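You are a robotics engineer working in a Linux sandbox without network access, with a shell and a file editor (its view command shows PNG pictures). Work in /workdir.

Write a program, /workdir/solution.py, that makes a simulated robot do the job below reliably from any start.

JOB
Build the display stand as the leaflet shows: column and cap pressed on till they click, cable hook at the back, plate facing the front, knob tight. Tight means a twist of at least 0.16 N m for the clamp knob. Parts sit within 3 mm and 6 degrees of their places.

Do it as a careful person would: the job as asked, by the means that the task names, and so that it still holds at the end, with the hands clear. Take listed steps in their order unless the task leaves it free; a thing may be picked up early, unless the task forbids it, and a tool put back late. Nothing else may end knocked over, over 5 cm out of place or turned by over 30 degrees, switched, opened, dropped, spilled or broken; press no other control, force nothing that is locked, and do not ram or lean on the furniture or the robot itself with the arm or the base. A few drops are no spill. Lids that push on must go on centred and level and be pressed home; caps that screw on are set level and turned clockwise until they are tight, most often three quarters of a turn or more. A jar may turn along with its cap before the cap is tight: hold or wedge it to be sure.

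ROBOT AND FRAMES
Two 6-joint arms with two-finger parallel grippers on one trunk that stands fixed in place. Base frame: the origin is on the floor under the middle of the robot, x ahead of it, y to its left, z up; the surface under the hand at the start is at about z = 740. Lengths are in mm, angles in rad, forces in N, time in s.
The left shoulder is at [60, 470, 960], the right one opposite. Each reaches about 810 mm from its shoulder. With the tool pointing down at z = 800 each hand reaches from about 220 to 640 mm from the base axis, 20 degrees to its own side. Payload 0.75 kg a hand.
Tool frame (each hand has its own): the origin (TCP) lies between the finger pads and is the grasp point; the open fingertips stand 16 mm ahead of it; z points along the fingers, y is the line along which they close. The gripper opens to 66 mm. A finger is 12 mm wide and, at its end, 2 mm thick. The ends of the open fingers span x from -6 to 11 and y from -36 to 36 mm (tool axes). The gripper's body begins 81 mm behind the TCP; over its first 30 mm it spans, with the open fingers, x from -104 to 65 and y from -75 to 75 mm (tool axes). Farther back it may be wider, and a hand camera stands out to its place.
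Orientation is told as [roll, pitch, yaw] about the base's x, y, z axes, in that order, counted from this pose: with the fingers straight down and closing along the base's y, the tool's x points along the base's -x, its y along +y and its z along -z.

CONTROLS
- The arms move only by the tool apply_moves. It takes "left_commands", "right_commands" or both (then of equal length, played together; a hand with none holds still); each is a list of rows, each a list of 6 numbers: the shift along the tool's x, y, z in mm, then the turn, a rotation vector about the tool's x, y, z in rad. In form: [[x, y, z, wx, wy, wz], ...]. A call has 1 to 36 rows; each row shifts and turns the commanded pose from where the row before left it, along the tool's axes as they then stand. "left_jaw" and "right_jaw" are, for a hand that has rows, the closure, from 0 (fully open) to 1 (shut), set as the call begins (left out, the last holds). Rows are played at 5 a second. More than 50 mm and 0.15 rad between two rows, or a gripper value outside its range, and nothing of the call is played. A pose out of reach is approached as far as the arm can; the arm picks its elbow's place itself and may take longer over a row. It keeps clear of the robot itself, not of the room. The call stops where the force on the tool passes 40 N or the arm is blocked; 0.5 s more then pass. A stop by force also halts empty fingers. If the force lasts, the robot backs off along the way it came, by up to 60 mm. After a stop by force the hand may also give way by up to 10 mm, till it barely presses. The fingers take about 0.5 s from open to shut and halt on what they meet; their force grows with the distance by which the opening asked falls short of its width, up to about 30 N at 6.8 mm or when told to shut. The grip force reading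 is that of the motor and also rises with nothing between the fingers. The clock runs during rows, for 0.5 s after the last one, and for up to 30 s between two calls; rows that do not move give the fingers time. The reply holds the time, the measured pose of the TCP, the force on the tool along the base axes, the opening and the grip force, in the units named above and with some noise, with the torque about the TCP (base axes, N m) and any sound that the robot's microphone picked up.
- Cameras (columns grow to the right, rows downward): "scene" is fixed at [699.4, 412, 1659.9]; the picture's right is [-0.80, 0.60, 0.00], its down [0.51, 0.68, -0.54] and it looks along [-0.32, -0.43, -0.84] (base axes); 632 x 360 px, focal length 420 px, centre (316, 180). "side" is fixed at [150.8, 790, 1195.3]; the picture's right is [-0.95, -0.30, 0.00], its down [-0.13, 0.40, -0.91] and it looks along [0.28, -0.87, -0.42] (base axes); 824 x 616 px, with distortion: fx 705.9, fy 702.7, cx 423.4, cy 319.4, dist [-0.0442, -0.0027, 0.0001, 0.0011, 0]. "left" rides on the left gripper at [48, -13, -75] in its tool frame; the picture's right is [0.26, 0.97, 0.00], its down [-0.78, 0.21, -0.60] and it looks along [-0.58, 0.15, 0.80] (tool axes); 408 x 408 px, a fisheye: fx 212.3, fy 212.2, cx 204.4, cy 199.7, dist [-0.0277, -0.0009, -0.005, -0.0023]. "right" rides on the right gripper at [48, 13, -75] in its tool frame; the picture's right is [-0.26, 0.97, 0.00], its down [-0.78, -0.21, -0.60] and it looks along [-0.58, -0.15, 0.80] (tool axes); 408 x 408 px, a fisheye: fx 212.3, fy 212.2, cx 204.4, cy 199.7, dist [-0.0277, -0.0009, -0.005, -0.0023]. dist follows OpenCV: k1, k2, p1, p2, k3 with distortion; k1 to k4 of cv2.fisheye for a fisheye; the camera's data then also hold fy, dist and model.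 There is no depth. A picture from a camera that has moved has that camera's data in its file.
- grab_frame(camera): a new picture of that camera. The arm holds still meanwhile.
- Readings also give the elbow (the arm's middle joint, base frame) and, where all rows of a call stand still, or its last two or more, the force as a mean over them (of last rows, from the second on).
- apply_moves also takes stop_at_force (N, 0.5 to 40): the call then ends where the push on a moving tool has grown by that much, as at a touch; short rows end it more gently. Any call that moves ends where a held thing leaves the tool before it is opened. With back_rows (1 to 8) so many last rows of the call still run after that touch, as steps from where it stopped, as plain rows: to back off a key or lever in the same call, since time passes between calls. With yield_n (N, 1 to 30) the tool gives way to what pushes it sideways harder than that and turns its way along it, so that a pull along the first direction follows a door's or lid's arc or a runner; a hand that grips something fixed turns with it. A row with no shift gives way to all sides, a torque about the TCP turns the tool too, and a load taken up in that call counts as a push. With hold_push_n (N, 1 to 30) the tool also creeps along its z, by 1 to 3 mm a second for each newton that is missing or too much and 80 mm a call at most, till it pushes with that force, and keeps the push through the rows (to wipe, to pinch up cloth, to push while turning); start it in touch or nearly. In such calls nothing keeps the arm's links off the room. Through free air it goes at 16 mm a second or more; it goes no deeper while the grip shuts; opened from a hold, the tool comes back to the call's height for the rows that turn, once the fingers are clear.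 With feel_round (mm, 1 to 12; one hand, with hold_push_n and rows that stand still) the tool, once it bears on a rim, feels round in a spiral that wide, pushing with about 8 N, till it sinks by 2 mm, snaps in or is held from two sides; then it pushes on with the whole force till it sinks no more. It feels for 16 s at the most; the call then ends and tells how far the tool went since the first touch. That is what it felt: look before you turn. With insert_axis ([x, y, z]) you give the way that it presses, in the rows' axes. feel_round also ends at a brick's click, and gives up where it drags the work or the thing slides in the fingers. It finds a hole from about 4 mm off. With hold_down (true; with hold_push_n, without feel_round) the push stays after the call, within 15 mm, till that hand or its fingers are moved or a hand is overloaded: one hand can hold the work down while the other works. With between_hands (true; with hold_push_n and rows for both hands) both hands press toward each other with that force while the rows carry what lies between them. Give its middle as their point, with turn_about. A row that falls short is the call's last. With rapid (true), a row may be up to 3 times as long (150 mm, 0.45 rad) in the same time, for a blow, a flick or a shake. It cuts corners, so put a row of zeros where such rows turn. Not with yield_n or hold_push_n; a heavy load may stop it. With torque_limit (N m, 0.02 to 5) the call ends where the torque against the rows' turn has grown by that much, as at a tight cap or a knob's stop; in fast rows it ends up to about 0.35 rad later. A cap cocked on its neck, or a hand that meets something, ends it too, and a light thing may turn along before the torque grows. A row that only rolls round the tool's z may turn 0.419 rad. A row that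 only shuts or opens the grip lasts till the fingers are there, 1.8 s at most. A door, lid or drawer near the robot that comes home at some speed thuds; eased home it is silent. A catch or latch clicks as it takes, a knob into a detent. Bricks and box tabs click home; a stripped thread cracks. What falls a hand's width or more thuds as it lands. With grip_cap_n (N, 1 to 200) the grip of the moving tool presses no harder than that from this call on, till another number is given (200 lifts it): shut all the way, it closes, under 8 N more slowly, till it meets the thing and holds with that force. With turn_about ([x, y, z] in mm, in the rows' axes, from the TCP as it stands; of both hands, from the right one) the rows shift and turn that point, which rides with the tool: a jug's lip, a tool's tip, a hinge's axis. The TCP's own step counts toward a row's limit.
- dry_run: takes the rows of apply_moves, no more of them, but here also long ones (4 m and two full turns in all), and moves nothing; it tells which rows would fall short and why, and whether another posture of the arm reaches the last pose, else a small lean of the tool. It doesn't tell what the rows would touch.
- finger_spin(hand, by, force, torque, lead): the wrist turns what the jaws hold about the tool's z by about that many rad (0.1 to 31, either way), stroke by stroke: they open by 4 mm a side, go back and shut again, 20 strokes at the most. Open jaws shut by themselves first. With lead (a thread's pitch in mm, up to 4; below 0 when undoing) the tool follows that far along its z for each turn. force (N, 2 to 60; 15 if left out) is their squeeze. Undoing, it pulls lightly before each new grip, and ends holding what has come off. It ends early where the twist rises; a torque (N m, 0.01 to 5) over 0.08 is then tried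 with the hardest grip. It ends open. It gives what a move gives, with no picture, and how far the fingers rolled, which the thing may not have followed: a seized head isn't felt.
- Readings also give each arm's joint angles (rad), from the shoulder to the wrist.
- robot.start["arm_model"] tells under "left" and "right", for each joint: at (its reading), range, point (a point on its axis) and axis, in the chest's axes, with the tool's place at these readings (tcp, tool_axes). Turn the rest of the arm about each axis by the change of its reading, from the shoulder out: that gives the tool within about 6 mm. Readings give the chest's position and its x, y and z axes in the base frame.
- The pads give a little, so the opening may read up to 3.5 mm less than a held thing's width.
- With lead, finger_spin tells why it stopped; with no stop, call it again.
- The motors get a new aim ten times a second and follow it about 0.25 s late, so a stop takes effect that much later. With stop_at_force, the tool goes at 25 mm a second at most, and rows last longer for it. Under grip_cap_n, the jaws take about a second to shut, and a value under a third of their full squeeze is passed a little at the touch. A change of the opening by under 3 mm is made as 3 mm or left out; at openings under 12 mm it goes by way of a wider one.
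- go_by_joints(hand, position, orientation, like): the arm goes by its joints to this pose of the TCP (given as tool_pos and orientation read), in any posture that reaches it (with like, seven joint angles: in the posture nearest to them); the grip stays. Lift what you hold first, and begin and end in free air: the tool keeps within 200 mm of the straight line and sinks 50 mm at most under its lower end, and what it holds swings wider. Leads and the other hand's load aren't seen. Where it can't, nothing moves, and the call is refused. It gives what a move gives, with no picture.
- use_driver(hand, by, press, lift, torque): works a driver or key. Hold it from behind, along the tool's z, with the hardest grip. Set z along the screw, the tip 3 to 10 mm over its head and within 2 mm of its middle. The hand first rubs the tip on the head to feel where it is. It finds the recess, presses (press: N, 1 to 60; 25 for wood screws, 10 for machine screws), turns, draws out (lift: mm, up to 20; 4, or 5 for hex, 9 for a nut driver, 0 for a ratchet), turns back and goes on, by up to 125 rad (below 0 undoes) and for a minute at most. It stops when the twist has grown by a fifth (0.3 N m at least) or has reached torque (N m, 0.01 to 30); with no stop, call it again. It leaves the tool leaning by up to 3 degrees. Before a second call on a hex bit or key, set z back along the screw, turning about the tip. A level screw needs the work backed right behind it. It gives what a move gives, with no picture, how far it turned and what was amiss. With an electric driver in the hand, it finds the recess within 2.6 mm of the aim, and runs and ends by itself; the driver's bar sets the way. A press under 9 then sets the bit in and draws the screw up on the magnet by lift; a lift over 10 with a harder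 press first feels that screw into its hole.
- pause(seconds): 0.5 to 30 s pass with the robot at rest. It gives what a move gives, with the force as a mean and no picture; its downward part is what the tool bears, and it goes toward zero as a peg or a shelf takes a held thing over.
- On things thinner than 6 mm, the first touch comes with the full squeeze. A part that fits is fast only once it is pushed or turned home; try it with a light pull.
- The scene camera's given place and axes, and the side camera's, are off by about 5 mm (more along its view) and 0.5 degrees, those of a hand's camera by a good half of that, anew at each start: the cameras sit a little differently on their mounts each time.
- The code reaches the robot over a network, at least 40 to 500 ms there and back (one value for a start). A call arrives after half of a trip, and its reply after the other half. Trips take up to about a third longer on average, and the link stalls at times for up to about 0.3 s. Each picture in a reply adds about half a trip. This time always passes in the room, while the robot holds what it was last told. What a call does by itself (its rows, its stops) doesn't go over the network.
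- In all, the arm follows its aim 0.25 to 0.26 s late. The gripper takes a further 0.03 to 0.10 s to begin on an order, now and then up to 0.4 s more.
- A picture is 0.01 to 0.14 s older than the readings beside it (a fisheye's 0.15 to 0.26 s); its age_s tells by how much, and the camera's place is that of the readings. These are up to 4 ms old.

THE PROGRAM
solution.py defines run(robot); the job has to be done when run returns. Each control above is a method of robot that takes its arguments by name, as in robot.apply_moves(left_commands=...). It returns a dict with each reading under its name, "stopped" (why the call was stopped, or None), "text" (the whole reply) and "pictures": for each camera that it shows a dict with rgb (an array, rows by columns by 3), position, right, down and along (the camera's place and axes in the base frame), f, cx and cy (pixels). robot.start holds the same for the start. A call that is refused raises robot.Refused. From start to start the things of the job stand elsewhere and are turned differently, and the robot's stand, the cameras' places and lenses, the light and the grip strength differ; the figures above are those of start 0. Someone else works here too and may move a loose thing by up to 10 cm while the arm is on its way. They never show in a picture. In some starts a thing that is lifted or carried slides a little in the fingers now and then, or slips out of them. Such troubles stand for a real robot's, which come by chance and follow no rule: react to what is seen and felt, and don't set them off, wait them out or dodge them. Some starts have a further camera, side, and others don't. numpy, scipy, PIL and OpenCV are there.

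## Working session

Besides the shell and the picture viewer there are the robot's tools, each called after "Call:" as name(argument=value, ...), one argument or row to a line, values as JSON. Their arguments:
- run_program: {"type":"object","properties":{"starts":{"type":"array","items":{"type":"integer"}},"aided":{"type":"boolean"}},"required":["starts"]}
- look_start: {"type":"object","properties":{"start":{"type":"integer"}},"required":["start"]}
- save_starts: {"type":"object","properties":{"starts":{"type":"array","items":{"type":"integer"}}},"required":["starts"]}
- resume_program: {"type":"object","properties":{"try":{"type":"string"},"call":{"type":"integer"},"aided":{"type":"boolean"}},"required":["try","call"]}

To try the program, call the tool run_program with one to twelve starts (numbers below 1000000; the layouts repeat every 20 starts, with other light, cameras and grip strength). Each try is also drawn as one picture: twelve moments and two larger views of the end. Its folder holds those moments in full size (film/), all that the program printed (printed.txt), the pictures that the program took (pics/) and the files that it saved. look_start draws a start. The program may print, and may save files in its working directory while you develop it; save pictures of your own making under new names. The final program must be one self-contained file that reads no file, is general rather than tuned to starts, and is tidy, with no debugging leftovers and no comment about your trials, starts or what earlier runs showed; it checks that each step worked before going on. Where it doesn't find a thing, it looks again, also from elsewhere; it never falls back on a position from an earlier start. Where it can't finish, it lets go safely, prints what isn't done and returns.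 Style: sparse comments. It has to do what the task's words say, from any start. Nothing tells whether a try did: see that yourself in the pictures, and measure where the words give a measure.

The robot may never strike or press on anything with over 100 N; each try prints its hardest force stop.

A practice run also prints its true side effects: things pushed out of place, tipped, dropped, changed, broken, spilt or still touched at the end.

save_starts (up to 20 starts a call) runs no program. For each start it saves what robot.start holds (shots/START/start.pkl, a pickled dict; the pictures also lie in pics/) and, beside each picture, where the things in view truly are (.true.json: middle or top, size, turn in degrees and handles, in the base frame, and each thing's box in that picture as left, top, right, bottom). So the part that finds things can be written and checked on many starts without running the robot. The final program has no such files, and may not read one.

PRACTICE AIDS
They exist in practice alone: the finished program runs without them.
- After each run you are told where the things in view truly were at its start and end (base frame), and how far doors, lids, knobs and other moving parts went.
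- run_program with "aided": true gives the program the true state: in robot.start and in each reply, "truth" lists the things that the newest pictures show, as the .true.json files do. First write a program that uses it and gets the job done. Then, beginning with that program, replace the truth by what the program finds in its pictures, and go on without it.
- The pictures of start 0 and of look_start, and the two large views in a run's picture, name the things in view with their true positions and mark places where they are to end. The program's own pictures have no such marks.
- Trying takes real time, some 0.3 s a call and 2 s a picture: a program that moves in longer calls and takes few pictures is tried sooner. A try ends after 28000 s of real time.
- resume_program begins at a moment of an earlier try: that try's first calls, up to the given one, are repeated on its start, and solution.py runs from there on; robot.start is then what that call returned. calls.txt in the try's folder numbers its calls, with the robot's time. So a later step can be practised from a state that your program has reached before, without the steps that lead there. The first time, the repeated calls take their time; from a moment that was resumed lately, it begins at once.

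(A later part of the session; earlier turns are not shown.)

```bash
cd /workdir; cat src/head.py src/geo.py src/shape.py src/parts.py
```

```text
"""Builds the display stand with two arms, guided by the cameras on their hands."""
import contextlib
import functools
import itertools

import cv2
import numpy as np
from scipy import ndimage
from scipy.spatial import ConvexHull
from scipy.spatial.transform import Rotation

TABLE, BOARD_TOP = 740.0, 748.0
UP = np.array([0.0, 0.0, 1.0])
DOWN = np.diag([-1.0, 1.0, -1.0])


class Trouble(Exception):
    """A step did not work out as planned."""


class Defeat(Exception):
    """The job cannot be finished."""


# Geometry

def unit(v):
    v = np.asarray(v, float)
    return v / (np.linalg.norm(v, axis=-1, keepdims=True) + 1e-12)


def norm(v):
    return np.linalg.norm(v, axis=-1)


def dot(a, b):
    return np.einsum("...i,...i->...", a, b)


def wrap(a, period=2 * np.pi):
    return (a + period / 2) % period - period / 2


def batched(function, rows, size=40):
    return np.concatenate([function(rows[i:i + size]) for i in range(0, len(rows), size)] or [np.zeros(0)])


def about(axis, angle):
    i, j = (axis + 1) % 3, (axis + 2) % 3
    R = np.zeros(np.shape(angle) + (3, 3))
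    R[..., axis, axis] = 1
    R[..., i, i] = R[..., j, j] = np.cos(angle)
    R[..., j, i], R[..., i, j] = np.sin(angle), -np.sin(angle)
    return R


def rx(angle):
    return about(0, angle)


def ry(angle):
    return about(1, angle)


def rz(angle):
    return about(2, angle)


def rotvec(w):
    return Rotation.from_rotvec(np.array(w, float)).as_matrix()


def pose(p=(0, 0, 0), R=np.eye(3)):
    T = np.zeros(np.broadcast_shapes(np.shape(p)[:-1], R.shape[:-2]) + (4, 4))
    T[..., :3, :3], T[..., :3, 3], T[..., 3, 3] = R, p, 1
    return T


def inv(T):
    R = np.swapaxes(T[..., :3, :3], -1, -2)
    return pose(-(R @ T[..., :3, 3:])[..., 0], R)


def apply(T, P):
    shift = T[..., :3, 3] if np.ndim(P) == 1 else T[..., None, :3, 3]
    return np.asarray(P, float) @ np.swapaxes(T[..., :3, :3], -1, -2) + shift


def difference(A, B):
    D = inv(A) @ B
    return np.concatenate([D[..., :3, 3], Rotation.from_matrix(D[..., :3, :3]).as_rotvec()], -1)


def moved(T, d):
    return T @ pose(d[..., :3], rotvec(d[..., 3:]))


def raised(T, height):
    return pose(np.multiply.outer(height, UP)) @ T


def backed(T, distance):
    return T @ pose(np.multiply.outer(distance, -UP))


def adjoint(T):
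    R = T[:3, :3]
    return np.block([[R, np.cross(T[:3, 3], R.T).T], [np.zeros((3, 3)), R]])


def heading(T):
    return np.arctan2(T[..., 1, 0], T[..., 0, 0])


def lean(T):
    return np.arccos(np.clip(T[..., 2, 2], -1, 1))


def aim(p, yaw=0.0, tilt=0.0):
    """A tool pose whose fingers point down, and by the tilt toward the yaw."""
    return pose(p, rz(yaw) @ ry(-np.asarray(tilt)) @ DOWN)


def line(A, B, step=8.0, turn=0.06):
    d = difference(A, B)
    count = int(max(norm(d[:3]) / step, norm(d[3:]) / turn)) + 1
    return moved(A, np.linspace(0, 1, count + 1)[1:, None] * d)


# Arm kinematics

UPPER, FORE, HAND, ELBOW_OFFSET = 305.9, 300.0, 199.7, 0.197
WRIST_TO_TOOL = np.array([[0.0, 0, 1], [0, 1, 0], [-1, 0, 0]])
SIDE = {"left": -1.0, "right": 1.0}
LOWEST = np.array([-2.9, -1.7, ELBOW_OFFSET + 0.3, -2.9, -1.7, -2.93])
HIGHEST = np.array([2.9, 1.17, 2.85, 2.9, 2.1, 2.93])


def shoulder(hand):
    return np.array([60.0, -470.0 * SIDE[hand], 960.0])


def links(hand, q):
    """The poses of the forearm, at the elbow, and of the tool."""
    s = SIDE[hand]
    plane = rz(s * q[..., 0])
    elbow = shoulder(hand) + (plane @ ry(q[..., 1] + ELBOW_OFFSET))[..., 2] * UPPER
    fore = plane @ ry(q[..., 1] + q[..., 2] - np.pi / 2)
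    R = fore @ rx(s * q[..., 3]) @ ry(q[..., 4]) @ rx(s * q[..., 5]) @ WRIST_TO_TOOL
    return pose(elbow, fore), pose(elbow + fore[..., 0] * FORE + R[..., 2] * HAND, R)


def forward(hand, q):
    return links(hand, q)[1]


def inverse(hand, T, near=None):
    """Joint angles for tool poses; out of reach, the elbow comes out straight."""
    s = SIDE[hand]
    w = T[..., :3, 3] - T[..., :3, 2] * HAND - shoulder(hand)
    d = norm(w).clip(20, UPPER + FORE - 1e-6)
    azimuth = np.arctan2(w[..., 1], w[..., 0])
    bend = np.pi - np.arccos((UPPER ** 2 + FORE ** 2 - d * d) / (2 * UPPER * FORE))
    rise = np.arcsin(unit(w)[..., 2]) + np.arccos((UPPER ** 2 + d * d - FORE ** 2) / (2 * UPPER * d))
    M = np.swapaxes(rz(azimuth) @ ry(bend - rise), -1, -2) @ T[..., :3, :3] @ WRIST_TO_TOOL.T
    q = np.stack([s * azimuth, np.pi / 2 - ELBOW_OFFSET - rise, bend + ELBOW_OFFSET,
                  s * np.arctan2(M[..., 1, 0], -M[..., 2, 0]), np.arccos(np.clip(M[..., 0, 0], -1, 1)),
                  s * np.arctan2(M[..., 0, 1], M[..., 0, 2])], -1)
    flip = np.abs(q[..., 3]) > 2.2 if near is None else np.abs(q[..., 3] - near[..., 3]) > np.pi / 2
    return np.where(flip[..., None], wrap(q * [1, 1, 1, 1, -1, 1] + [0, 0, 0, np.pi, 0, np.pi]), q)


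def strain(q, lenient=False):
    """A cost that grows toward a stretched arm or a straight wrist, and is infinite beyond the joints' range."""
    cost = 8 * np.clip(0.8 - q[..., 2], 0, None) ** 2 + 25 * np.clip(0.45 - np.abs(q[..., 4]), 0, None) ** 2
    cost = cost + 0.03 * (q[..., 3] ** 2 + q[..., 5] ** 2) + 0.3 * (q[..., 4] < 0)
    margin = lenient * np.array([0, 0, 0.17, 0, 0, 0.08])
    return np.where(((q > LOWEST - margin) & (q < HIGHEST + margin)).all(-1), cost, np.inf)


# Shapes

def rect(x0, x1, y0, y1, r=0.0):
    e = 1e-3
    return np.array([[x1 - r + e, y0 + r], [x1 - r + e, y1 - r + e], [x0 + r, y1 - r + e], [x0 + r, y0 + r]])


def square(size, r=0.0):
    return rect(-size / 2, size / 2, -size / 2, size / 2, r)


def planes_of(points):
    return np.unique(ConvexHull(points).equations.round(4), axis=0)


def lift(xy, z):
    xy = np.asarray(xy, float)
    return np.concatenate([xy, np.full(xy.shape[:-1] + (1,), float(z))], -1)


def side_normals(core):
    d = unit(np.roll(core, -1, 0) - core)
    return np.c_[d[:, 1], -d[:, 0]]


def corner_arcs(core, count):
    """For each corner of a polygon, outward directions that sweep round it."""
    n = side_normals(core)
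    a1 = np.arctan2(n[:, 1], n[:, 0])
    a0 = np.roll(a1, 1)
    a = a0[:, None] + ((a1 - a0) % (2 * np.pi))[:, None] * np.asarray(count)
    return np.stack([np.cos(a), np.sin(a)], -1)


class Shape:
    """Convex pieces (some with a bore) and points along their rounded edges."""

    def __init__(self, step=1.5):
        self.step = step
        self.pieces, self.corners, self.rows = [], [], []

    def solid(self, points, bore=None):
        self.pieces.append((planes_of(points), bore))
        self.corners.append(np.asarray(points, float))

    def edge(self, a, b, n1, n2, radius=0.0, weight=1.0):
        a, b = np.asarray(a, float), np.asarray(b, float)
        length = np.linalg.norm(b - a)
        count = int(round(length / self.step))
        for f in (np.arange(count) + 0.5) / max(count, 1):
            self.rows.append(np.r_[a + f * (b - a), (b - a) / length, unit(n1), unit(n2), radius, weight])

    def rim(self, core, r, z, up, slope, fillet, weight, inward=False, frame=np.eye(4), painted=False):
        normals = side_normals(core)
        spots = []
        for a, b, n in zip(core, np.roll(core, -1, 0), normals):
            count = int(round(np.linalg.norm(b - a) / self.step))
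            spots += [(a + (b - a) * (i + 0.5) / count + r * n, n) for i in range(count)]
        count = int(round(r * np.pi / 2 / self.step))
        if count:
            for c, arc in zip(core, corner_arcs(core, (np.arange(count) + 0.5) / count)):
                spots += [(c + r * n, n) for n in arc]
        for p, n in spots:
            side = unit(lift(-n if inward else n, slope))
            top = unit(side + 0.05 * UP) if painted else up * UP
            a = lift(p, z) - fillet * (side + top) / (1 + side @ top)
            R = frame[:3, :3]
            self.rows.append(np.r_[apply(frame, a), R @ [-n[1], n[0], 0], R @ side, R @ top, fillet, weight])

    def prism(self, core, r, z0, z1, taper=0.0, fillet=0.7, bore=None, rims=(1.0, 1.0), sides=1.0, frame=np.eye(4)):
        """A polygon grown by r, between two heights; its top is narrower by taper on each side."""
        normals = side_normals(core)
        before = np.roll(normals, 1, 0)
        round_one = np.ptp(core, axis=0).max() < 0.1
        top = core if round_one else core - taper * (normals + before) / (1 + dot(normals, before))[:, None]
        r_top = r - taper if round_one else r
        slope = taper / (z1 - z0)
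        arcs = corner_arcs(core, np.linspace(0, 1, 5 if r > 5 else 3))
        points = np.concatenate([lift(core[:, None] + r * arcs, z0), lift(top[:, None] + r_top * arcs, z1)])
        hole = None
        if bore is not None:
            around = (bore[0][:, None] + bore[1] * corner_arcs(bore[0], np.linspace(0, 1, 4))).reshape(-1, 2)
            hole = planes_of(apply(frame, np.r_[lift(around, z0 - 50), lift(around, z1 + 50)]))
        self.solid(apply(frame, points.reshape(-1, 3)), hole)
        for ring, radius, z, up, weight in ((core, r, z0, -1, rims[0]), (top, r_top, z1, 1, rims[1])):
            if weight:
                self.rim(ring, radius, z, up, slope, fillet, weight, frame=frame)
                if bore is not None:
                    self.rim(bore[0], bore[1], z, up, 0.0, min(fillet, 0.5), weight, True, frame)
        if sides:
            R = frame[:3, :3]
            for a, b, n1, n2 in zip(core, top, before, normals):
                self.edge(apply(frame, lift(a, z0 + fillet)), apply(frame, lift(b, z1 - fillet)),
                          R @ lift(n1, slope), R @ lift(n2, slope), (r + r_top) / 2, sides)

    def wire(self, path, radius):
        path = np.asarray(path, float)
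        for a, b in zip(path, path[1:]):
            out, up = unit(np.cross(b - a, [0, 0, 1])), np.array([0, 0, 1.0])
            for n1, n2 in ((out, up), (up, -out), (-out, -up), (-up, out)):
                self.edge(a, b, n1, n2, radius)
            self.solid([end + 0.9 * radius * n for end in (a, b) for n in (out, up, -out, -up)])

    def box(self, x0, x1, y0, y1, z0, z1):
        self.solid(list(itertools.product((x0, x1), (y0, y1), (z0, z1))))

    def done(self):
        E = np.array(self.rows).reshape(-1, 14)
        n1, n2, r = E[:, 6:9], E[:, 9:12], E[:, 12:13]
        buried = [self.distance(E[:, :3] + a * (r + 0.4) - 0.3 * b) < 0 for a, b in ((n1, n2), (n2, n1))]
        E = E[~buried[0] & ~buried[1]]
        self.axis, self.along, self.n1, self.n2 = E[:, 0:3], E[:, 3:6], E[:, 6:9], E[:, 9:12]
        self.radius, self.weight = E[:, 12], E[:, 13]
        self.points = np.concatenate(self.corners)
        self.centre, self.half = (self.points.min(0) + self.points.max(0)) / 2, np.ptp(self.points, axis=0) / 2
        self.reach = np.linalg.norm(self.points - self.centre, axis=1).max()
        return self

    def blocked(self, P, eye, margin=0.0):
        """Which of the straight lines from the points P to the eye pass through this shape."""
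        hit = np.zeros(len(P), bool)
        margin = np.reshape(margin, (-1, 1))
        for planes, bore in self.pieces:
            t0, t1 = span(planes, P, eye, margin)
            inside = t0 < t1
            if bore is not None and inside.any():
                s0, s1 = span(bore, P, eye, -margin)
                inside &= (t0 < s0) | (t1 > s1)
            hit |= inside
        return hit

    def distance(self, P):
        """Roughly how far the points lie outside the shape."""
        best = np.full(P.shape[:-1], np.inf)
        for planes, bore in self.pieces:
            d = (P @ planes[:, :3].T + planes[:, 3]).max(-1)
            if bore is not None:
                d = np.maximum(d, -(P @ bore[:, :3].T + bore[:, 3]).max(-1))
            best = np.minimum(best, d)
        return best

    def skin(self, spacing):
        """Points spread over the surface."""
        spots = []
        for corners in self.corners:
            for a, b, c in corners[ConvexHull(corners).simplices]:
                n = int(max(norm(a - b), norm(b - c), norm(c - a)) / (0.6 * spacing)) + 1
                i, j = np.triu_indices(n + 1)
                spots.append(a + np.outer(i, b - a) / n + np.outer(j - i, c - a) / n)
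        spots = np.concatenate([self.points] + spots)
        return spots[np.unique(np.floor(spots / spacing), axis=0, return_index=True)[1]]

    def outline(self, eye, stride=1):
        """The edge points seen from the eye: place, direction, outward side, weight, whether a contour."""
        k = slice(stride // 2, None, stride)
        a, t, n1, n2, r, w = self.axis[k], self.along[k], self.n1[k], self.n2[k], self.radius[k], self.weight[k]
        v = eye - a
        front1, front2 = dot(n1, v) > r, dot(n2, v) > r
        contour = front1 != front2
        keep = contour | (front1 & front2 & (r < 1.6))
        a, t, n1, n2, r, w, v, contour = (x[keep] for x in (a, t, n1, n2, r, w, v, contour))
        v = v - dot(v, t)[:, None] * t
        sine = np.clip(r / (np.linalg.norm(v, axis=1) + 1e-9), 0, 1)[:, None]
        m = unit(np.cross(t, v))
        m *= np.sign(dot(m, n1 + n2))[:, None]
        m = np.where(contour[:, None], m * np.sqrt(1 - sine ** 2) + unit(v) * sine, unit(n1 + n2))
        p = a + r[:, None] * m
        keep = ~self.blocked(p + m * (0.25 + 0.45 * np.minimum(r, 1.6))[:, None], eye)
        return p[keep], t[keep], m[keep], w[keep], contour[keep]


def span(planes, P, eye, margin):
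    start = P @ planes[:, :3].T + planes[:, 3] - margin
    rate = (eye - P) @ planes[:, :3].T
    rate = np.where(np.abs(rate) < 1e-9, 1e-9, rate)
    t = -start / rate
    return np.where(rate < 0, t, 0).max(1).clip(0, None), np.where(rate > 0, t, 1).min(1).clip(None, 1)


# The parts, in mm: each has its origin at the bottom of its bore or stub, and x toward the stand's front

FOOT_TOP, STUB_TOP, COLUMN_LENGTH, STUD_X, STUD_TOP, CAP_PLUG, CAP_TOP = 14.0, 56.0, 200.0, 70.0, 79.0, 7.8, 17.7
# In how many turns about its upright axis a part looks the same
TURNS = {"foot": 1, "column": 4, "boot": 4, "clip": 1, "spacer": 4, "arm": 1, "washer": 12, "plate": 1, "cap": 4,
         "knob": 12}
REVERSIBLE = ("spacer", "washer")


def disc(r):
    return square(2 * r, r), r


def sleeve(width, height, r=4.5, taper=0.0):
    s = Shape()
    s.prism(square(width, r), r, 0, height, taper=taper, bore=(square(37.5, 0.5), 0.5))
    return s


def make_shapes():
    s = {name: Shape() for name in ("column", "washer", "plate", "cap", "knob")}
    s["board"] = Shape(3.0)
    s["board"].prism(rect(-150.2, 150.2, -320.4, 320.4, 13), 13, -8, 0, fillet=1.0, rims=(0.3, 1), sides=0)
    s["foot"] = Shape(2.0)
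    s["foot"].prism(np.array([[119.5, -78.3], [119.5, 78.3], [-9.4, 49.4], [-9.4, -49.4]]), 25.5, 0, FOOT_TOP,
                    fillet=3.0, rims=(0.4, 1))
    s["foot"].prism(square(28.7, 0.3), 0.3, FOOT_TOP, 48.2, fillet=0.1, rims=(0.5, 0))
    s["foot"].prism(square(28.7, 0.3), 0.3, 48.2, STUB_TOP, taper=1.75, fillet=0.1, rims=(0, 1))
    bore = square(29.3, 0.5), 0.5
    s["column"].prism(square(36, 4), 4, 0, COLUMN_LENGTH, fillet=0.3, bore=bore)
    s["column"].rim(square(36, 4), 4, 12, 1, 0, 0, 1, painted=True)
    s["boot"] = sleeve(56.4, 19.8, taper=5.0)
    s["clip"] = sleeve(47, 14)
    s["clip"].wire(lift([[-23.5, -12], [-42, -12], [-47.4, -6.4], [-47.4, 6.4], [-42, 12], [-32, 12]], 7), 2.8)
    s["spacer"] = sleeve(45, 35, 4.2)
    s["arm"] = sleeve(49, 34.2)
    s["arm"].prism(rect(22, STUD_X, -13, 13, 0.1), 0.1, 0, 34.2, sides=0)
    s["arm"].prism(square(26, 13) + [STUD_X, 0], 13, 0, 34.2)
    s["arm"].prism(square(7.2, 3.6) + [STUD_X, 0], 3.6, 34.2, STUD_TOP, rims=(0, 1))
    s["washer"].prism(*disc(12.9), 0, 5, bore=disc(4.3))
    s["plate"].prism(*disc(12.9), 0, 26.2, bore=disc(4.1))
    s["plate"].prism(rect(7, 46, -7, 7, 0.5), 0.5, 0, 26.2, sides=0)
    s["plate"].prism(square(92, 9), 9, 45, 48.2, frame=pose([0, 0, 13.2], ry(np.pi / 2)), fillet=0.5)
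    s["cap"].prism(square(25.8, 1), 1, 0, 1.3, taper=-1.3, fillet=0.1, rims=(0.5, 0), sides=0)
    s["cap"].prism(square(28.4, 1), 1, 1.3, CAP_PLUG, fillet=0.1, rims=(0.5, 0))
    s["cap"].prism(square(37, 4.2), 4.2, CAP_PLUG, 15.7, fillet=0.1)
    s["cap"].prism(square(37, 4.2), 4.2, 15.7, CAP_TOP, taper=2, fillet=0.1, rims=(0, 0.6), sides=0)
    s["knob"].prism(*disc(15.7), 5, 17, bore=disc(3.9))
    s["knob"].prism(*disc(9), 0, 5, bore=disc(3.9), rims=(0.3, 0), sides=0)
    return {name: shape.done() for name, shape in s.items()}


def make_finger():
    """One finger, with y counted from its gripping face."""
    s = Shape()
    s.solid([[7.6, 0, 16], [-1.1, 0, 15.4], [7.6, 1.5, 16], [-1.1, 1.5, 15.4], [10.1, 3.95, 12], [-25.1, 6.9, -52],
             [19.5, 6, -40], [19.5, 26, -40], [-22, 7.5, -60], [-22, 26, -60], [20, 8, -60], [20, 26, -60]])
    s.solid([[x, y, z] for y in (7.5, 26.5) for x, z in ((19, -40), (26, -46), (29.5, -52), (28, -58), (19, -62))])
    s.box(-18, 21, 8, 26.5, -81, -60)
    return s.done()


def make_gripper():
    s = Shape()
    for box in ((-22, 24, -75, 75, -100, -78), (36, 66, -28, 28, -98, -70),
                (-104, -58, -22, 22, -135, -92), (-60, -20, -15, 15, -135, -105),
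                (-25, 30, -30, 30, -160, -100), (-25, 25, -25, 25, -220, -160)):
        s.box(*box)
    return s.done()


def finger_edges(width):
    s = Shape(1.0)
    s.corners = [FINGER.points]
    for side in (1, -1):
        for a, b, n1, n2, weight in (([7.6, 0.05, 16], [-1.1, 0, 15.4], [0, -1, 0], [0, 0, 1], 2),
                                     ([-1.75, 0.37, 12], [-25.1, 6.9, -52], [0, -1, 0.1], [-1, 0, 0.3], 1),
                                     ([10.1, 3.95, 12], [17.5, 20.1, -25], [1, 0, 0.2], [0, 1, 0.3], 1)):
            flip, shift = np.array([1, side, 1]), np.array([0, width / 2, 0])
            s.edge((a + shift) * flip, (b + shift) * flip, n1 * flip, n2 * flip, weight=weight)
    return s.done()


def block(*box):
    s = Shape()
    s.box(*box)
    return s.done()


def inner_middle(shape):
    points = shape.centre + shape.half * np.random.default_rng(0).uniform(-1, 1, (20000, 3))
    return points[shape.distance(points) < 0].mean(0)


def ways_to_lie(kind):
    """The poses in which a part can lie on level ground, with its middle over the origin; the upright one first."""
    planes, middle = planes_of(SHAPES[kind].points), MIDDLES[kind]
    found = {}
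    for plane in planes[np.argsort(planes[:, 2])]:
        down, height = plane[:3], -plane @ np.r_[middle, 1]
        R = Rotation.align_vectors([-UP], [down])[0].as_matrix()
        around = middle + (rz(np.arange(8) * np.pi / 4) @ [2, 0, -height]) @ R
        if (around @ planes[:, :3].T + planes[:, 3]).max() < 0.02:
            key = tuple(down.round(1) + 0.0) if TURNS[kind] == 1 else round(down[2], 1)
            found.setdefault(key, pose(height * UP, R) @ pose(-middle))
    return [T for T in found.values() if T[2, 2] > -0.9 or kind not in REVERSIBLE]


SHAPES = make_shapes()
MIDDLES = {kind: inner_middle(shape) for kind, shape in SHAPES.items()}
RESTS = {kind: ways_to_lie(kind)[:1 if kind in ("foot", "washer") else None] for kind in TURNS}
FINGER, GRIPPER = make_finger(), make_gripper()
```

```bash
cd /workdir; cat src/view.py src/belief.py
```

```text
# Pictures

LENS_CIRCLE = 1.055


class View:
    """One picture of a hand's fisheye camera; its node is the camera's pose in the room."""

    def __init__(self, picture, node, mount, width):
        self.rgb = np.ascontiguousarray(picture["rgb"])
        self.image = self.rgb.astype(np.float32)
        self.f = np.array([picture["f"], picture["fy"]])
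        self.c = np.array([picture["cx"], picture["cy"]])
        self.dist = [float(k) for k in picture["dist"]]
        self.node, self.mount, self.width = node, mount, width
        self.screens = []

    def project(self, P):
        x, y, z = np.moveaxis(P, -1, 0)
        r = np.sqrt(x * x + y * y + 1e-12)
        t = np.arctan2(r, z)
        scale = t * self.stretch(t) / r
        return np.stack([v * scale * f + c for v, f, c in zip((x, y), self.f.tolist(), self.c.tolist())], -1)

    def stretch(self, angle):
        k, t2 = self.dist, np.minimum(angle, 1.3) ** 2
        return 1 + t2 * (k[0] + t2 * (k[1] + t2 * (k[2] + t2 * k[3])))

    def rays(self, uv):
        xy = (np.asarray(uv, float) - self.c) / self.f
        t = rd = norm(xy) + 1e-9
        for _ in range(6):
            t = rd / self.stretch(t)
        return np.concatenate([xy * (np.sin(t) / rd)[..., None], np.cos(t)[..., None]], -1)

    def inside(self, uv, border=4):
        framed = ((uv > border) & (uv < np.array(self.rgb.shape[1::-1]) - 1 - border)).all(-1)
        return framed & (norm(uv - self.c) < LENS_CIRCLE * self.f[0] - border)

    def sample(self, uv, image):
        flat = uv.reshape(-1, 2).astype(np.float32)
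        count = len(flat)
        flat = np.concatenate([flat, np.zeros((1024 - count % 1024, 2), np.float32)])
        out = cv2.remap(image, flat.reshape(-1, 1024, 2), None, cv2.INTER_LINEAR, borderMode=cv2.BORDER_REPLICATE)
        return out.reshape((len(flat),) + image.shape[2:])[:count].reshape(uv.shape[:-1] + image.shape[2:])

    def behind_hand(self, P, margin=1.2):
        """Which points, given in the camera's frame, the gripper hides."""
        Q, eye = apply(self.mount, P), self.mount[:3, 3]
        hidden = unit(Q - eye)[:, 2] < 0.07
        for s in (1, -1):
            flip, shift = np.array([1, s, 1]), np.array([0, self.width / 2, 0])
            hidden |= FINGER.blocked(Q * flip - shift, eye * flip - shift, margin)
        return hidden

    def hidden(self, P, others):
        """Which points, given in the camera's frame, are out of view."""
        hidden = ~self.inside(self.project(P))
        hidden[~hidden] = self.behind_hand(P[~hidden])
        for shape, T in self.screens + list(others):
            X = inv(T) @ self.node.T
            Q, eye = apply(X, P), X[:3, 3]
            share = np.clip((Q - eye) @ (shape.centre - eye) / (dot(Q - eye, Q - eye) + 1e-9), 0, 1)
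            near = ~hidden & (norm(eye + share[:, None] * (Q - eye) - shape.centre) < shape.reach)
            if near.any():
                hidden[near] = shape.blocked(Q[near], eye)
        return hidden

    def edges(self, shape, X, others=(), spacing=3.0):
        """The visible edge points of a shape whose pose in the camera's frame is X."""
        eye = inv(X)[:3, 3]
        near = max(norm(eye - shape.centre) - 0.5 * shape.reach, 60)
        found = shape.outline(eye, max(1, int(round(spacing * near / self.f[0] / shape.step))))
        P = apply(X, found[0] + 0.5 * found[2])
        keep = self.inside(self.project(P)) if others is None else ~self.hidden(P, others)
        return [column[keep] for column in found]

    def linearise(self, X, p, t, m):
        """Pixel places, outward pixel normals, and the pixels gained along these by small moves of the shape."""
        pc = apply(X, p)
        uv = self.project(pc)
        J = np.stack([(self.project(pc + 0.01 * e) - uv) / 0.01 for e in X[:3, :3].T], -1)
        d = unit(np.einsum("nij,nj->ni", J, t))
        n = np.c_[d[:, 1], -d[:, 0]]
        n *= np.where(dot(n, np.einsum("nij,nj->ni", J, m)) < 0, -1, 1)[:, None]
        g = np.einsum("ni,nij->nj", n, J)
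        return uv, n, np.c_[g, np.cross(p, g)]

    def search(self, uv, n, spread):
        """The offset of the likeliest picture edge near each point, and its strength from 0 to 1."""
        reach = np.ceil(2.2 * spread + 0.5) + 1
        s = np.arange(-reach, reach + 0.01, 0.5)
        sideways = np.array([-1.5, -0.5, 0.5, 1.5])[:, None] * np.c_[-n[:, 1], n[:, 0]][:, None, None]
        colour = self.sample(uv[:, None, None] + s[:, None, None] * n[:, None, None] + sideways, self.image).mean(2)
        step = norm(colour[:, 3:] - colour[:, :-3]) / np.sqrt(3)
        level = (colour[:, 3:] + colour[:, :-3]).mean(-1) / 2
        strength = (step ** 2 / (step ** 2 + (3.0 + 0.08 * level) ** 2))[:, 1:-1]
        s = ((s[3:] + s[:-3]) / 2)[1:-1]
        a, b, c = step[:, :-2], step[:, 1:-1], step[:, 2:]
        merit = np.where((b >= a) & (b > c), strength * b ** 0.3, 0) * np.exp(-0.5 * (s / (1.3 * spread)) ** 2)
        k = np.arange(len(uv)), merit.argmax(1)
        offset = s[k[1]] + 0.25 * np.clip((a[k] - c[k]) / np.minimum(a[k] - 2 * b[k] + c[k], -1e-6), -1, 1)
        return offset, strength[k] * (merit[k] > 0)


# Estimation: one Kalman filter over the arms' errors, the cameras and the things

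STATES = 6 * 56
# How far from its expected place an edge is sought in each round of a fit, in pixels; at 0, hints are followed.
FINE, HINTED = (2.5, 2, 1.5, 1.2, 1, 1), (0, 0, 3, 2.5, 2, 1.5, 1, 1)


def spread_of(shift, turn):
    return np.r_[np.broadcast_to(shift, 3), np.broadcast_to(turn, 3)]


PLAY = dict.fromkeys(TURNS, spread_of(0.6, 0.02))
PLAY.update(column=spread_of(0.2, 0.004), arm=spread_of(0.5, 0.016), plate=spread_of(0.7, 0.035))


class Guess:
    """A pose, and how it changes with the filter's state."""

    def __init__(self, T, J=np.zeros((6, STATES))):
        self.T, self.J = T, J

    def __matmul__(self, other):
        other = other if isinstance(other, Guess) else Guess(other)
        return Guess(self.T @ other.T, adjoint(inv(other.T)) @ self.J + other.J)

    def inverse(self):
        return Guess(inv(self.T), -adjoint(self.T) @ self.J)


class Node:
    """A pose that is known only roughly."""

    def __init__(self, belief, guess, sigma):
        self.belief = belief
        self.index = min(set(range(STATES // 6)) - set(belief.nodes))
        self.slot = slice(6 * self.index, 6 * self.index + 6)
        belief.nodes[self.index] = self
        self.become(guess, sigma)

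    def become(self, guess, sigma):
        guess = guess if isinstance(guess, Guess) else Guess(guess)
        P, k = self.belief.P, self.slot
        cross = guess.J @ P
        own = cross @ guess.J.T + np.diag(np.square(sigma))
        P[k], P[:, k] = cross, cross.T
        P[k, k] = own
        self.T = guess.T.copy()

    def loosen(self, sigma, pivot=pose()):
        A = adjoint(pivot)
        self.belief.P[self.slot, self.slot] += A @ np.diag(np.square(sigma)) @ A.T

    def fade(self, rest, sigma, keep):
        """Lets the estimate slip back toward a pose round which it scatters by sigma."""
        faded = Guess(moved(rest, keep * difference(rest, self.T)), keep * self.guess().J)
        self.become(faded, sigma * np.sqrt(1 - keep ** 2))

    def guess(self):
        J = np.zeros((6, STATES))
        J[:, self.slot] = np.eye(6)
        return Guess(self.T, J)

    def nudge(self, d):
        self.T = moved(self.T, d)

    def forget(self):
        self.become(self.T, np.zeros(6))
        del self.belief.nodes[self.index]


class Offsets(Node):
    """Six joint offsets, kept where other nodes keep their pose."""

    def nudge(self, d):
        self.T = self.T + d


class Thing(Node):
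    """A part, with its pose counted from its parent: the room (None), a hand or another part."""

    def __init__(self, belief, kind, guess, sigma, parent=None):
        super().__init__(belief, guess, sigma)
        self.kind, self.shape, self.parent = kind, SHAPES[kind], parent
        self.rest = None

    def rest_at(self, T):
        """Takes it that the part sits on its parent at this pose, with some play."""
        self.rest = T
        self.become(T, PLAY[self.kind])

    def place(self):
        return self.parent.place() @ self.guess() if self.parent else self.guess()

    def where(self):
        return self.parent.where() @ self.T if self.parent else self.T

    def root(self):
        return self.parent.root() if isinstance(self.parent, Thing) else self

    def hand_to(self, parent, sigma):
        place = self.place()
        self.become(parent.place().inverse() @ place if parent else place, sigma)
        self.parent = parent


class Sight:
    """The edges of a shape in one view."""

    def __init__(self, view, shape, place, others=None):
        self.view, self.shape, self.place, self.others = view, shape, place, others
        self.score = self.count = self.support = 0.0
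        self.hint = None

    def guess(self):
        return self.view.node.guess().inverse() @ self.place()

    def floor(self, X):
        eye = inv(X)[:3, 3]
        N = np.diag([0.0] * 3 + [0.004 ** 2] * 3)
        N[:3, :3] = (0.1 + 0.0008 * norm(eye)) ** 2 * np.eye(3) + 0.003 ** 2 * np.outer(eye, eye)
        return N

    def search(self, uv, n, spread):
        return self.view.search(uv, n, spread)

    def measure(self, X, spread, fresh):
        if not spread:
            H = np.diag(spread_of(1, 1e4)) * (self.hint is not None)
            return H, H @ difference(X, X if self.hint is None else self.hint)
        if fresh:
            others = self.others and [(thing.shape, thing.where()) for thing in self.others]
            self.found = self.view.edges(self.shape, X, others)
        p, t, m, w, contour = self.found
        uv, n, J = self.view.linearise(X, p, t, m)
        offset, strength = self.search(uv, n, spread)
        self.count = w.sum()
        self.support = np.sum(w * strength * np.exp(-0.5 * (offset / 0.8) ** 2))
        self.score = self.support / (self.count + 3)
        weight = w * strength ** 2 / (1 + (offset / (0.6 * spread)) ** 2) ** 2 / spread ** 2
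        J = np.c_[J, contour]
        H, b = J.T @ (J * weight[:, None]), J.T @ (weight * offset)
        # The last column lets blur thicken or thin the whole outline a little.
        gain = H[:6, 6] / (H[6, 6] + 1 / 0.25 ** 2)
        return H[:6, :6] - np.outer(gain, H[6, :6]), b[:6] - gain * b[6]


class Tie:
    """The knowledge that a pose equals a given one, within sigma along each of its axes."""

    def __init__(self, guess, T, sigma):
        self.guess, self.T, self.H = guess, T, np.diag(1 / np.square(sigma))

    def floor(self, X):
        return np.zeros((6, 6))

    def measure(self, X, spread, fresh):
        return self.H, self.H @ difference(X, self.T)


def diagonal(blocks):
    M = np.zeros((6 * len(blocks),) * 2)
    for i, B in enumerate(blocks):
        M[6 * i:6 * i + 6, 6 * i:6 * i + 6] = B
    return M


class Belief:
    def __init__(self):
        self.P = np.zeros((STATES, STATES))
        self.nodes = {}

    def save(self):
        return self.P.copy(), [(node, node.T) for node in self.nodes.values()]

    def restore(self, saved):
        self.P = saved[0].copy()
        for node, T in saved[1]:
            node.T = T

    def covariance(self, guess):
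        return guess.J @ self.P @ guess.J.T

    def sigma(self, guess):
        return np.sqrt(np.diag(self.covariance(guess)))

    def update(self, clues, spreads=FINE):
        """Moves the estimates till they agree with the clues: sights and ties."""
        if not clues:
            return
        before = [(node, node.T) for node in self.nodes.values()]
        shift, slack = np.zeros(STATES), np.zeros(6 * len(clues))
        for index, spread in enumerate(spreads):
            guesses = [clue.guess() for clue in clues]
            J = np.concatenate([g.J for g in guesses])
            N = diagonal([clue.floor(g.T) for clue, g in zip(clues, guesses)])
            found = [clue.measure(moved(g.T, own), spread, index % 2 == 0)
                     for clue, g, own in zip(clues, guesses, slack.reshape(-1, 6))]
            H, b = diagonal([f[0] for f in found]), np.concatenate([f[1] for f in found])
            gain = self.P @ J.T
            K = np.linalg.inv(np.eye(len(b)) + H @ (J @ gain + N))
            pull = K @ (H @ (J @ shift + slack) + b)
            shift, slack = gain @ pull, N @ pull
            for node, T in before:
                node.T = T
                node.nudge(shift[node.slot])
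        P = self.P - gain @ K @ H @ gain.T
        self.P = (P + P.T) / 2

    def absorb(self, sights, spreads=FINE, least=0.33):
        """Updates by those sights that fit well, and returns them."""
        saved = self.save()
        while sights:
            self.update(sights, spreads)
            good = [s for s in sights if s.score >= least]
            if all(s in good or s.count < 8 for s in sights):
                return good
            self.restore(saved)
            sights = good
        return []
```

```bash
cd /workdir; cat src/arm.py src/room.py
```

```text
# One arm: its calibration and its moves

DRIFT = spread_of(0.5, 0.003)
FRICTION_LAG = np.array([0.005, 0.013, 0.007, 0.003, 0.002, 0.003])
SCATTER = np.array([0.002, 0.003, 0.003, 0.008, 0.006, 0.008])
STIFFNESS = np.array([70.0, 160.0, 200.0, 55.0, 75.0, 28.0])
OPEN = 66.0
OUT_OF_REACH = "out of reach"
# The middle of the pads, and the end of the shut fingers
PAD, TIP = np.array([3.0, 0.0, 10.0]), np.array([3.3, 0.0, 15.7])


def camera_pose(picture):
    axes = np.c_[picture["right"], picture["down"], picture["along"]]
    return pose(picture["position"], Rotation.from_matrix(axes).as_matrix())


class Arm:
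    def __init__(self, robot, belief, name, sounds):
        self.robot, self.belief, self.name, self.sounds = robot, belief, name, sounds
        self.root = pose(shoulder(name) - 127 * UP)
        self.offsets = Offsets(belief, np.zeros(6), np.full(6, 0.027))
        self.base = Node(belief, self.root, spread_of(2.5, 0.006))
        self.flange = Node(belief, pose([-1, 0.3, 0]), spread_of(1.5, 0.008))
        self.drift = Node(belief, pose(), DRIFT)
        self.reading = None
        self.note(robot.start)
        self.command = self.reading
        self.given_mount = inv(self.reading) @ camera_pose(robot.start["pictures"][name])
        self.mount = Node(belief, self.given_mount, spread_of([2.3, 2.3, 4.5], 0.006))
        self.bias, self.lag = np.zeros(6), FRICTION_LAG.copy()
        self.doubt = np.array([np.diag([0.006, 0.25 * lag]) ** 2 for lag in FRICTION_LAG])
        self.partner = self.held = self.held_width = None
        self.calibrated = self.adrift = False
        self.calibrate(robot.start["pictures"][name])

    def note(self, reply):
        value = {key[len(self.name) + 1:]: v for key, v in reply.items() if key.startswith(self.name + "_")}
        self.set_reading(pose(value["tool_pos"], Rotation.from_euler("xyz", value["orientation"]).as_matrix() @ DOWN))
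        self.angles = np.delete(np.array(value["joint angles"], float), 2)
        self.width, self.force, self.twist = value["width"], norm(value["force"]), value["moment"][2]

    def set_reading(self, T):
        if self.reading is not None:
            d = difference(self.reading, T)
            self.drift.fade(pose(), DRIFT, np.exp(-(norm(d[:3]) + 150 * norm(d[3:])) / 250))
        self.reading = T

    def call(self, control, **options):
        reply = getattr(self.robot, control)(**options)
        for arm in (self, self.partner):
            arm.note(reply)
        return self.listen(reply)

    def listen(self, reply):
        self.sounds += [line for line in reply["text"].splitlines() if line.startswith("heard")]
        return reply

    # The true pose of the tool

    def place(self):
        q = self.angles + self.offsets.T
        T = forward(self.name, q)
        J = np.zeros((6, STATES))
        J[:, self.offsets.slot] = difference(T, forward(self.name, q + 1e-5 * np.eye(6))).T / 1e-5
        rest = inv(self.root) @ self.reading @ inv(forward(self.name, self.angles))
        return self.base.guess() @ rest @ Guess(T, J) @ self.flange.guess() @ self.drift.guess()

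    def where(self):
        return self.links(self.q)[1]

    @property
    def q(self):
        return inverse(self.name, self.reading, self.angles)

    def links(self, q):
        fore, tool = self.base.T @ inv(self.root) @ np.array(links(self.name, q + self.offsets.T))
        return fore, tool @ self.flange.T @ self.drift.T

    def solve(self, G, near=None):
        """The joint readings at which the tool is truly at the poses G."""
        T = self.root @ inv(self.base.T) @ G @ inv(self.flange.T @ self.drift.T)
        return inverse(self.name, T, near) - self.offsets.T

    def calibrate(self, picture):
        """Finds where the camera sits on the hand, if a picture shows the fingers well enough."""
        sight = Sight(View(picture, self.mount, pose(), self.width), finger_edges(self.width), lambda: Guess(pose()))
        before = self.belief.save()
        best = 0.8, before
        for shift in sorted(itertools.product(range(-2, 3), range(-2, 3), range(-3, 4)), key=norm):
            sight.hint = inv(self.mount.T @ pose(np.multiply(shift, [3, 3, 4.5])))
            self.belief.update([sight], HINTED + (1, 1))
            best = max(best, (sight.score, self.belief.save()), key=lambda b: b[0])
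            self.belief.restore(before)
            if best[0] > 0.85 and norm(shift) > 1:
                break
        self.belief.restore(best[1])
        self.calibrated = best[1] is not before

    def picture(self):
        picture = self.listen(self.robot.grab_frame(camera=self.name))["pictures"][self.name]
        self.set_reading(camera_pose(picture) @ inv(self.given_mount))
        if not self.calibrated and not self.held:
            self.calibrate(picture)
        node = Node(self.belief, self.place() @ self.mount.guess(), spread_of(0.05, 0.0004))
        return View(picture, node, self.mount.T, self.width)

    # Moves

    def play(self, poses, opening=None, check=True, **options):
        """Commands these poses, one a row. Returns why the robot stopped, or None."""
        poses = np.concatenate([line(a, b, 48, 0.41 if norm(difference(a, b)[:5]) < 1e-7 else 0.145)
                                for a, b in zip([self.command, *poses], poses)])
        if opening is not None:
            options[self.name + "_jaw"] = float(np.clip(1 - opening / OPEN, 0, 1))
        for part in np.array_split(poses, (len(poses) + 35) // 36):
            rows = difference(np.concatenate([[self.command], part[:-1]]), part).round(7)
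            reply = self.call("apply_moves", **{self.name + "_commands": rows.tolist()}, **options)
            stopped = reply["stopped"] or (OUT_OF_REACH if OUT_OF_REACH in reply["text"] else None)
            self.command = self.reading if stopped else part[-1]
            self.adrift |= bool(stopped) or self.force > 30
            if check and self.lost_hold():
                raise Trouble(f"the {self.held.kind} slipped out of the fingers")
            if stopped:
                return stopped
        return None

    def lost_hold(self):
        return self.held is not None and self.width < self.held_width - 8

    def follow(self, path, opening=None, learn=True):
        """Runs through joint readings, leading each moving joint by its friction, then lets the joints rest."""
        side = np.clip(np.diff(np.vstack([self.q, path]), axis=0) / 0.0006, -1, 1)
        lead = path + self.bias + side * self.lag
        self.doubt[:, 0, 0] += min(0.001 + 0.015 * norm((path[-1] - self.q)[:5]), 0.007) ** 2
        self.doubt[:, 1, 1] += (0.03 * FRICTION_LAG) ** 2
        stopped = self.play(forward(self.name, np.vstack([lead, lead[-1], path[-1] + self.bias])), opening)
        if stopped and stopped != OUT_OF_REACH:
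            raise Trouble(f"the {self.name} hand met something")
        self.adrift |= np.abs(path[-1] - self.q).max() > 0.04
        if learn and not stopped and self.force < 10 and np.abs(path[-1] - self.q).max() < 0.04:
            self.learn(np.clip(path[-1] - self.q, -0.02, 0.02), side[-1])
        return stopped

    def renew_command(self):
        """Gives the commanded pose outright: rows only add to it, and the robot resets it under overload."""
        T = forward(self.name, self.q + self.bias)
        angles = Rotation.from_matrix(T[:3, :3] @ DOWN).as_euler("xyz")
        with contextlib.suppress(self.robot.Refused):
            self.call("go_by_joints", hand=self.name, position=T[:3, 3].tolist(), orientation=angles.tolist(),
                      like=np.insert(self.angles, 2, 0).tolist())
            self.command, self.adrift = T, False

    def learn(self, short, side):
        """Adapts each joint's sag and friction to how far it fell short, coming from the given side."""
        H = np.c_[np.ones(6), side]
        spread = dot(self.doubt, H[:, None])
        gain = spread * ((np.abs(side) == 1) / (dot(H, spread) + SCATTER ** 2))[:, None]
        self.bias = np.clip(self.bias + gain[:, 0] * short, -0.04, 0.04)
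        self.lag = np.clip(self.lag + gain[:, 1] * short, 0.5 * FRICTION_LAG, 1.8 * FRICTION_LAG)
        self.doubt -= gain[:, :, None] * spread[:, None]

    def straight(self, G, step=8.0, learn=True):
        return self.follow(self.chain(line(self.where(), G, step)), learn=learn)

    def chain(self, poses, near=None):
        path = [self.q if near is None else near]
        for G in poses:
            path.append(self.solve(G, path[-1]))
        return np.array(path[1:])

    def settle(self, G, tolerance, point=PAD, tries=3):
        """Corrects the tool's pose till a point of it is within the tolerance; height counts for less."""
        for attempt in range(tries + 1):
            T = self.where()
            error = norm((apply(G, point) - apply(T, point)) * [1, 1, 0.5])
            turn = norm(difference(T, G)[3:])
            if (error < tolerance and turn < 0.02) or attempt == tries:
                return error
            goal = pose(apply(G, point), T[:3, :3]) @ pose(-point) if turn < 0.012 else G
            self.follow(self.solve(goal, self.q)[None])

    def deflection(self, q, force, point=np.zeros(3)):
        """How far the soft joints must be commanded past q for a point of the tool to exert a force."""
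        spots = apply(forward(self.name, q + 1e-5 * np.r_[np.zeros((1, 6)), np.eye(6)]), point)
        return (spots[1:] - spots[0]) @ force / 1e-5 / 1000 / STIFFNESS

    def exert(self, G, forces, point=np.zeros(3), **options):
        """Aims at the pose G while pushing with each of the forces in turn, one a row."""
        q = self.solve(G, self.q)
        return self.play(forward(self.name, np.array([q + self.bias + self.deflection(q, f, point) for f in forces])),
                         **options)

    def relax(self):
        self.play(line(self.command, forward(self.name, self.q + self.bias), 10))

    def roll(self, angle, step, **options):
        turns = np.linspace(0, angle, int(abs(angle) / step) + 2)[1:]
        return self.play(self.command @ pose(R=rz(turns)), **options)

    def grip(self, opening):
        self.play([self.command] * 3, opening)

    def feel_for_hole(self):
        down = (-UP @ self.where()[:3, :3]).tolist()
        rows = {self.name + "_commands": [[0] * 6] * 2}
        self.call("apply_moves", **rows, hold_push_n=4, feel_round=3.5, insert_axis=down)
        self.command = self.reading


# Keeping clear of things

FAR = 30.0
FLOOR = block(-500, 1500, -1500, 1500, 0, TABLE)
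PLATFORM = block(-200, 185, -600, 600, 700, 836)
FOREARM = block(0, FORE + 25, -32, 32, -32, 32)
JAWS = block(-25, 30, -60, 60, -80, 16)


class Cloud:
    """Points on a body, each with a margin, in small groups."""

    def __init__(self, points, margins, cell=30.0, size=16):
        group = np.unique(np.floor(points / cell), axis=0, return_inverse=True)[1].ravel()
        members = [np.flatnonzero(group == g) for g in range(group.max() + 1)]
        index = np.array([np.resize(m[i:i + size], size) for m in members for i in range(0, len(m), size)])
        self.points, self.margins = points[index], np.broadcast_to(margins, len(points))[index]
        self.centres = self.points.mean(1)
        self.radii = (norm(self.points - self.centres[:, None]) + self.margins).max(1)

    def gap(self, poses, obstacles, limit=FAR):
        """For each pose of the body, its distance from the obstacles, up to the limit."""
        best = np.full(len(poses), float(limit))
        for shape, T in obstacles:
            local = inv(T) @ poses
            outside = np.clip(np.abs(apply(local, self.centres) - shape.centre) - shape.half, 0, None)
            i, j = np.nonzero(norm(outside) < self.radii + limit)
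            for k in np.array_split(np.arange(len(i)), len(i) // 1000 + 1) if len(i) else ():
                gaps = shape.distance(apply(local[i[k]], self.points[j[k]])) - self.margins[j[k]]
                np.minimum.at(best, i[k], gaps.min(1))
        return best


def finger_cloud():
    fine, coarse = FINGER.skin(4), FINGER.skin(9)
    return np.r_[fine[fine[:, 2] > -10], coarse[coarse[:, 2] <= -10]]


FINGER_POINTS, GRIPPER_POINTS = finger_cloud(), GRIPPER.skin(12)
FOREARM_CLOUD = Cloud(np.outer(np.arange(0, FORE + 1, 20), [1, 0, 0]), 36.0)
SKINS = {kind: shape.skin(6) for kind, shape in SHAPES.items() if kind != "board"}


def hand_cloud(width, held=None):
    """The hand with its fingers this far apart, and the part that it holds."""
    finger = FINGER_POINTS + [0, width / 2, 0]
    points = np.r_[finger, finger * [1, -1, 1], GRIPPER_POINTS]
    margins = np.clip(-points[:, 2] / 16, 0, 6)
    if held:
        skin = apply(held.T, SKINS[held.kind])
        points, margins = np.r_[points, skin], np.r_[margins, np.zeros(len(skin))]
    return Cloud(points, margins)


empty_hand = functools.cache(hand_cloud)


def bodies(arm):
    fore, tool = arm.links(arm.q)
    return [(GRIPPER, tool), (JAWS, tool), (FOREARM, fore)]


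class Room:
    def __init__(self):
        self.things, self.fixtures = [], []
        self.random = np.random.default_rng(0)

    def obstacles(self, skip=()):
        things = [(t.shape, t.where()) for t in self.things if t not in skip and t.root().parent is None]
        return [(FLOOR, pose()), (PLATFORM, pose())] + self.fixtures + things

    def gap(self, arm, q, cloud, obstacles, limit=FAR):
        fore, tool = arm.links(q)
        return np.minimum(cloud.gap(tool, obstacles, limit), FOREARM_CLOUD.gap(fore, obstacles, limit))

    def route(self, arm, goal, cloud, margin=20.0):
        """Joint readings, a row apart, that lead to the goal through free air."""
        obstacles = self.obstacles() + bodies(arm.partner)
        ends = np.array([arm.q, goal])
        tools = arm.links(ends)[1]
        room_at_ends = self.gap(arm, ends, cloud, obstacles)
        known = {}

        def free(i, j):
            if (i, j) not in known:
                path = joint_line(arm.name, stops[i], stops[j], 14, 0.1)
                away = [norm(difference(T, arm.links(path)[1]) * spread_of(1, 100)) for T in tools]
                need = np.minimum(margin, np.min(room_at_ends[:, None] - 1 + margin / 100 * np.array(away), 0))
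                known[i, j] = (self.gap(arm, path, cloud, obstacles) >= need).all()
            return known[i, j]

        stops = list(ends)
        for extra in (0, 10, 30, 60):
            while len(stops) < 2 + extra:
                share = self.random.choice([0, 1, self.random.random()])
                T = forward(arm.name, ends[0] + share * (ends[1] - ends[0]))
                T[:3, 3] += self.random.normal(size=3) * extra + UP * self.random.uniform(20, 200)
                T[:2, 3] += unit((shoulder(arm.name) - T[:3, 3])[:2]) * self.random.uniform(0, 120)
                q = inverse(arm.name, T, ends[0] + share * (ends[1] - ends[0]))
                if np.isfinite(strain(q)):
                    stops.append(q)
            length = norm((np.array(stops)[:, None] - stops) * [1, 1, 1, 0.5, 0.5, 0.3]) + 0.05
            ways = [(0, 1)] + [(0, i, 1) for i in range(2, len(stops))]
            ways += [(0, i, j, 1) for i, j in itertools.permutations(range(2, len(stops)), 2)]
            for way in sorted(ways, key=lambda w: length[w[:-1], w[1:]].sum()):
                legs = sorted(zip(way, way[1:]), key=lambda leg: min(leg))
                if all(known.get(leg, True) for leg in legs) and all(free(*leg) for leg in legs):
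                    return np.concatenate([joint_line(arm.name, stops[i], stops[j]) for i, j in zip(way, way[1:])])
        if margin > 10:
            return self.route(arm, goal, cloud, margin / 2)
        raise Trouble(f"no free way for the {arm.name} arm")

    def travel(self, arm, goal, opening=None):
        if not np.isfinite(strain(goal, True)):
            raise Trouble(f"the {arm.name} arm cannot reach that far")
        if arm.adrift:
            arm.renew_command()
        path = self.route(arm, goal, hand_cloud(max(opening or 0, arm.width), arm.held))
        eased = np.vstack([(arm.q + path[0]) / 2, path[:-1], (3 * path[-1] + np.vstack([arm.q, path])[-2]) / 4, goal])
        stopped = arm.follow(eased, opening)
        if stopped or np.abs(arm.q - goal).max() > 0.15:
            raise Trouble(f"the {arm.name} arm did not arrive ({stopped or 'other posture'})")

    def withdraw(self, arm):
        """Draws the hand straight out into free air."""
        T, cloud, obstacles = arm.where(), hand_cloud(arm.width, arm.held), self.obstacles()
        back, home = -T[:3, 2], unit((shoulder(arm.name) - T[:3, 3]) * [1, 1, 0])
        best = -np.inf, T
        for length, way in itertools.product((60, 90, 120), (back, UP, back + unit(back * [1, 1, 0]), back + home)):
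            G = pose(length * unit(way)) @ T
            path = arm.chain(line(T, G, 5))
            gap = self.gap(arm, np.vstack([arm.q, path]), cloud, obstacles)
            merit = min(gap[-1], 15) + 5 * min(gap.min() - min(gap[0], 4), 0) - length / 30 - min(strain(path[-1]), 20)
            best = max(best, (merit, G), key=lambda b: b[0])
        arm.straight(best[1], learn=False)


def joint_line(hand, a, b, step=26.0, turn=0.12):
    T = forward(hand, a + np.linspace(0, 1, 9)[:, None] * (b - a))
    d = difference(T[:-1], T[1:])
    count = int(8 * max(norm(d[:, :3]).max() / step, norm(d[:, 3:]).max() / turn, np.abs(b - a).max() / 8 / 0.15)) + 1
    return a + np.linspace(0, 1, count + 1)[1:, None] * (b - a)
```

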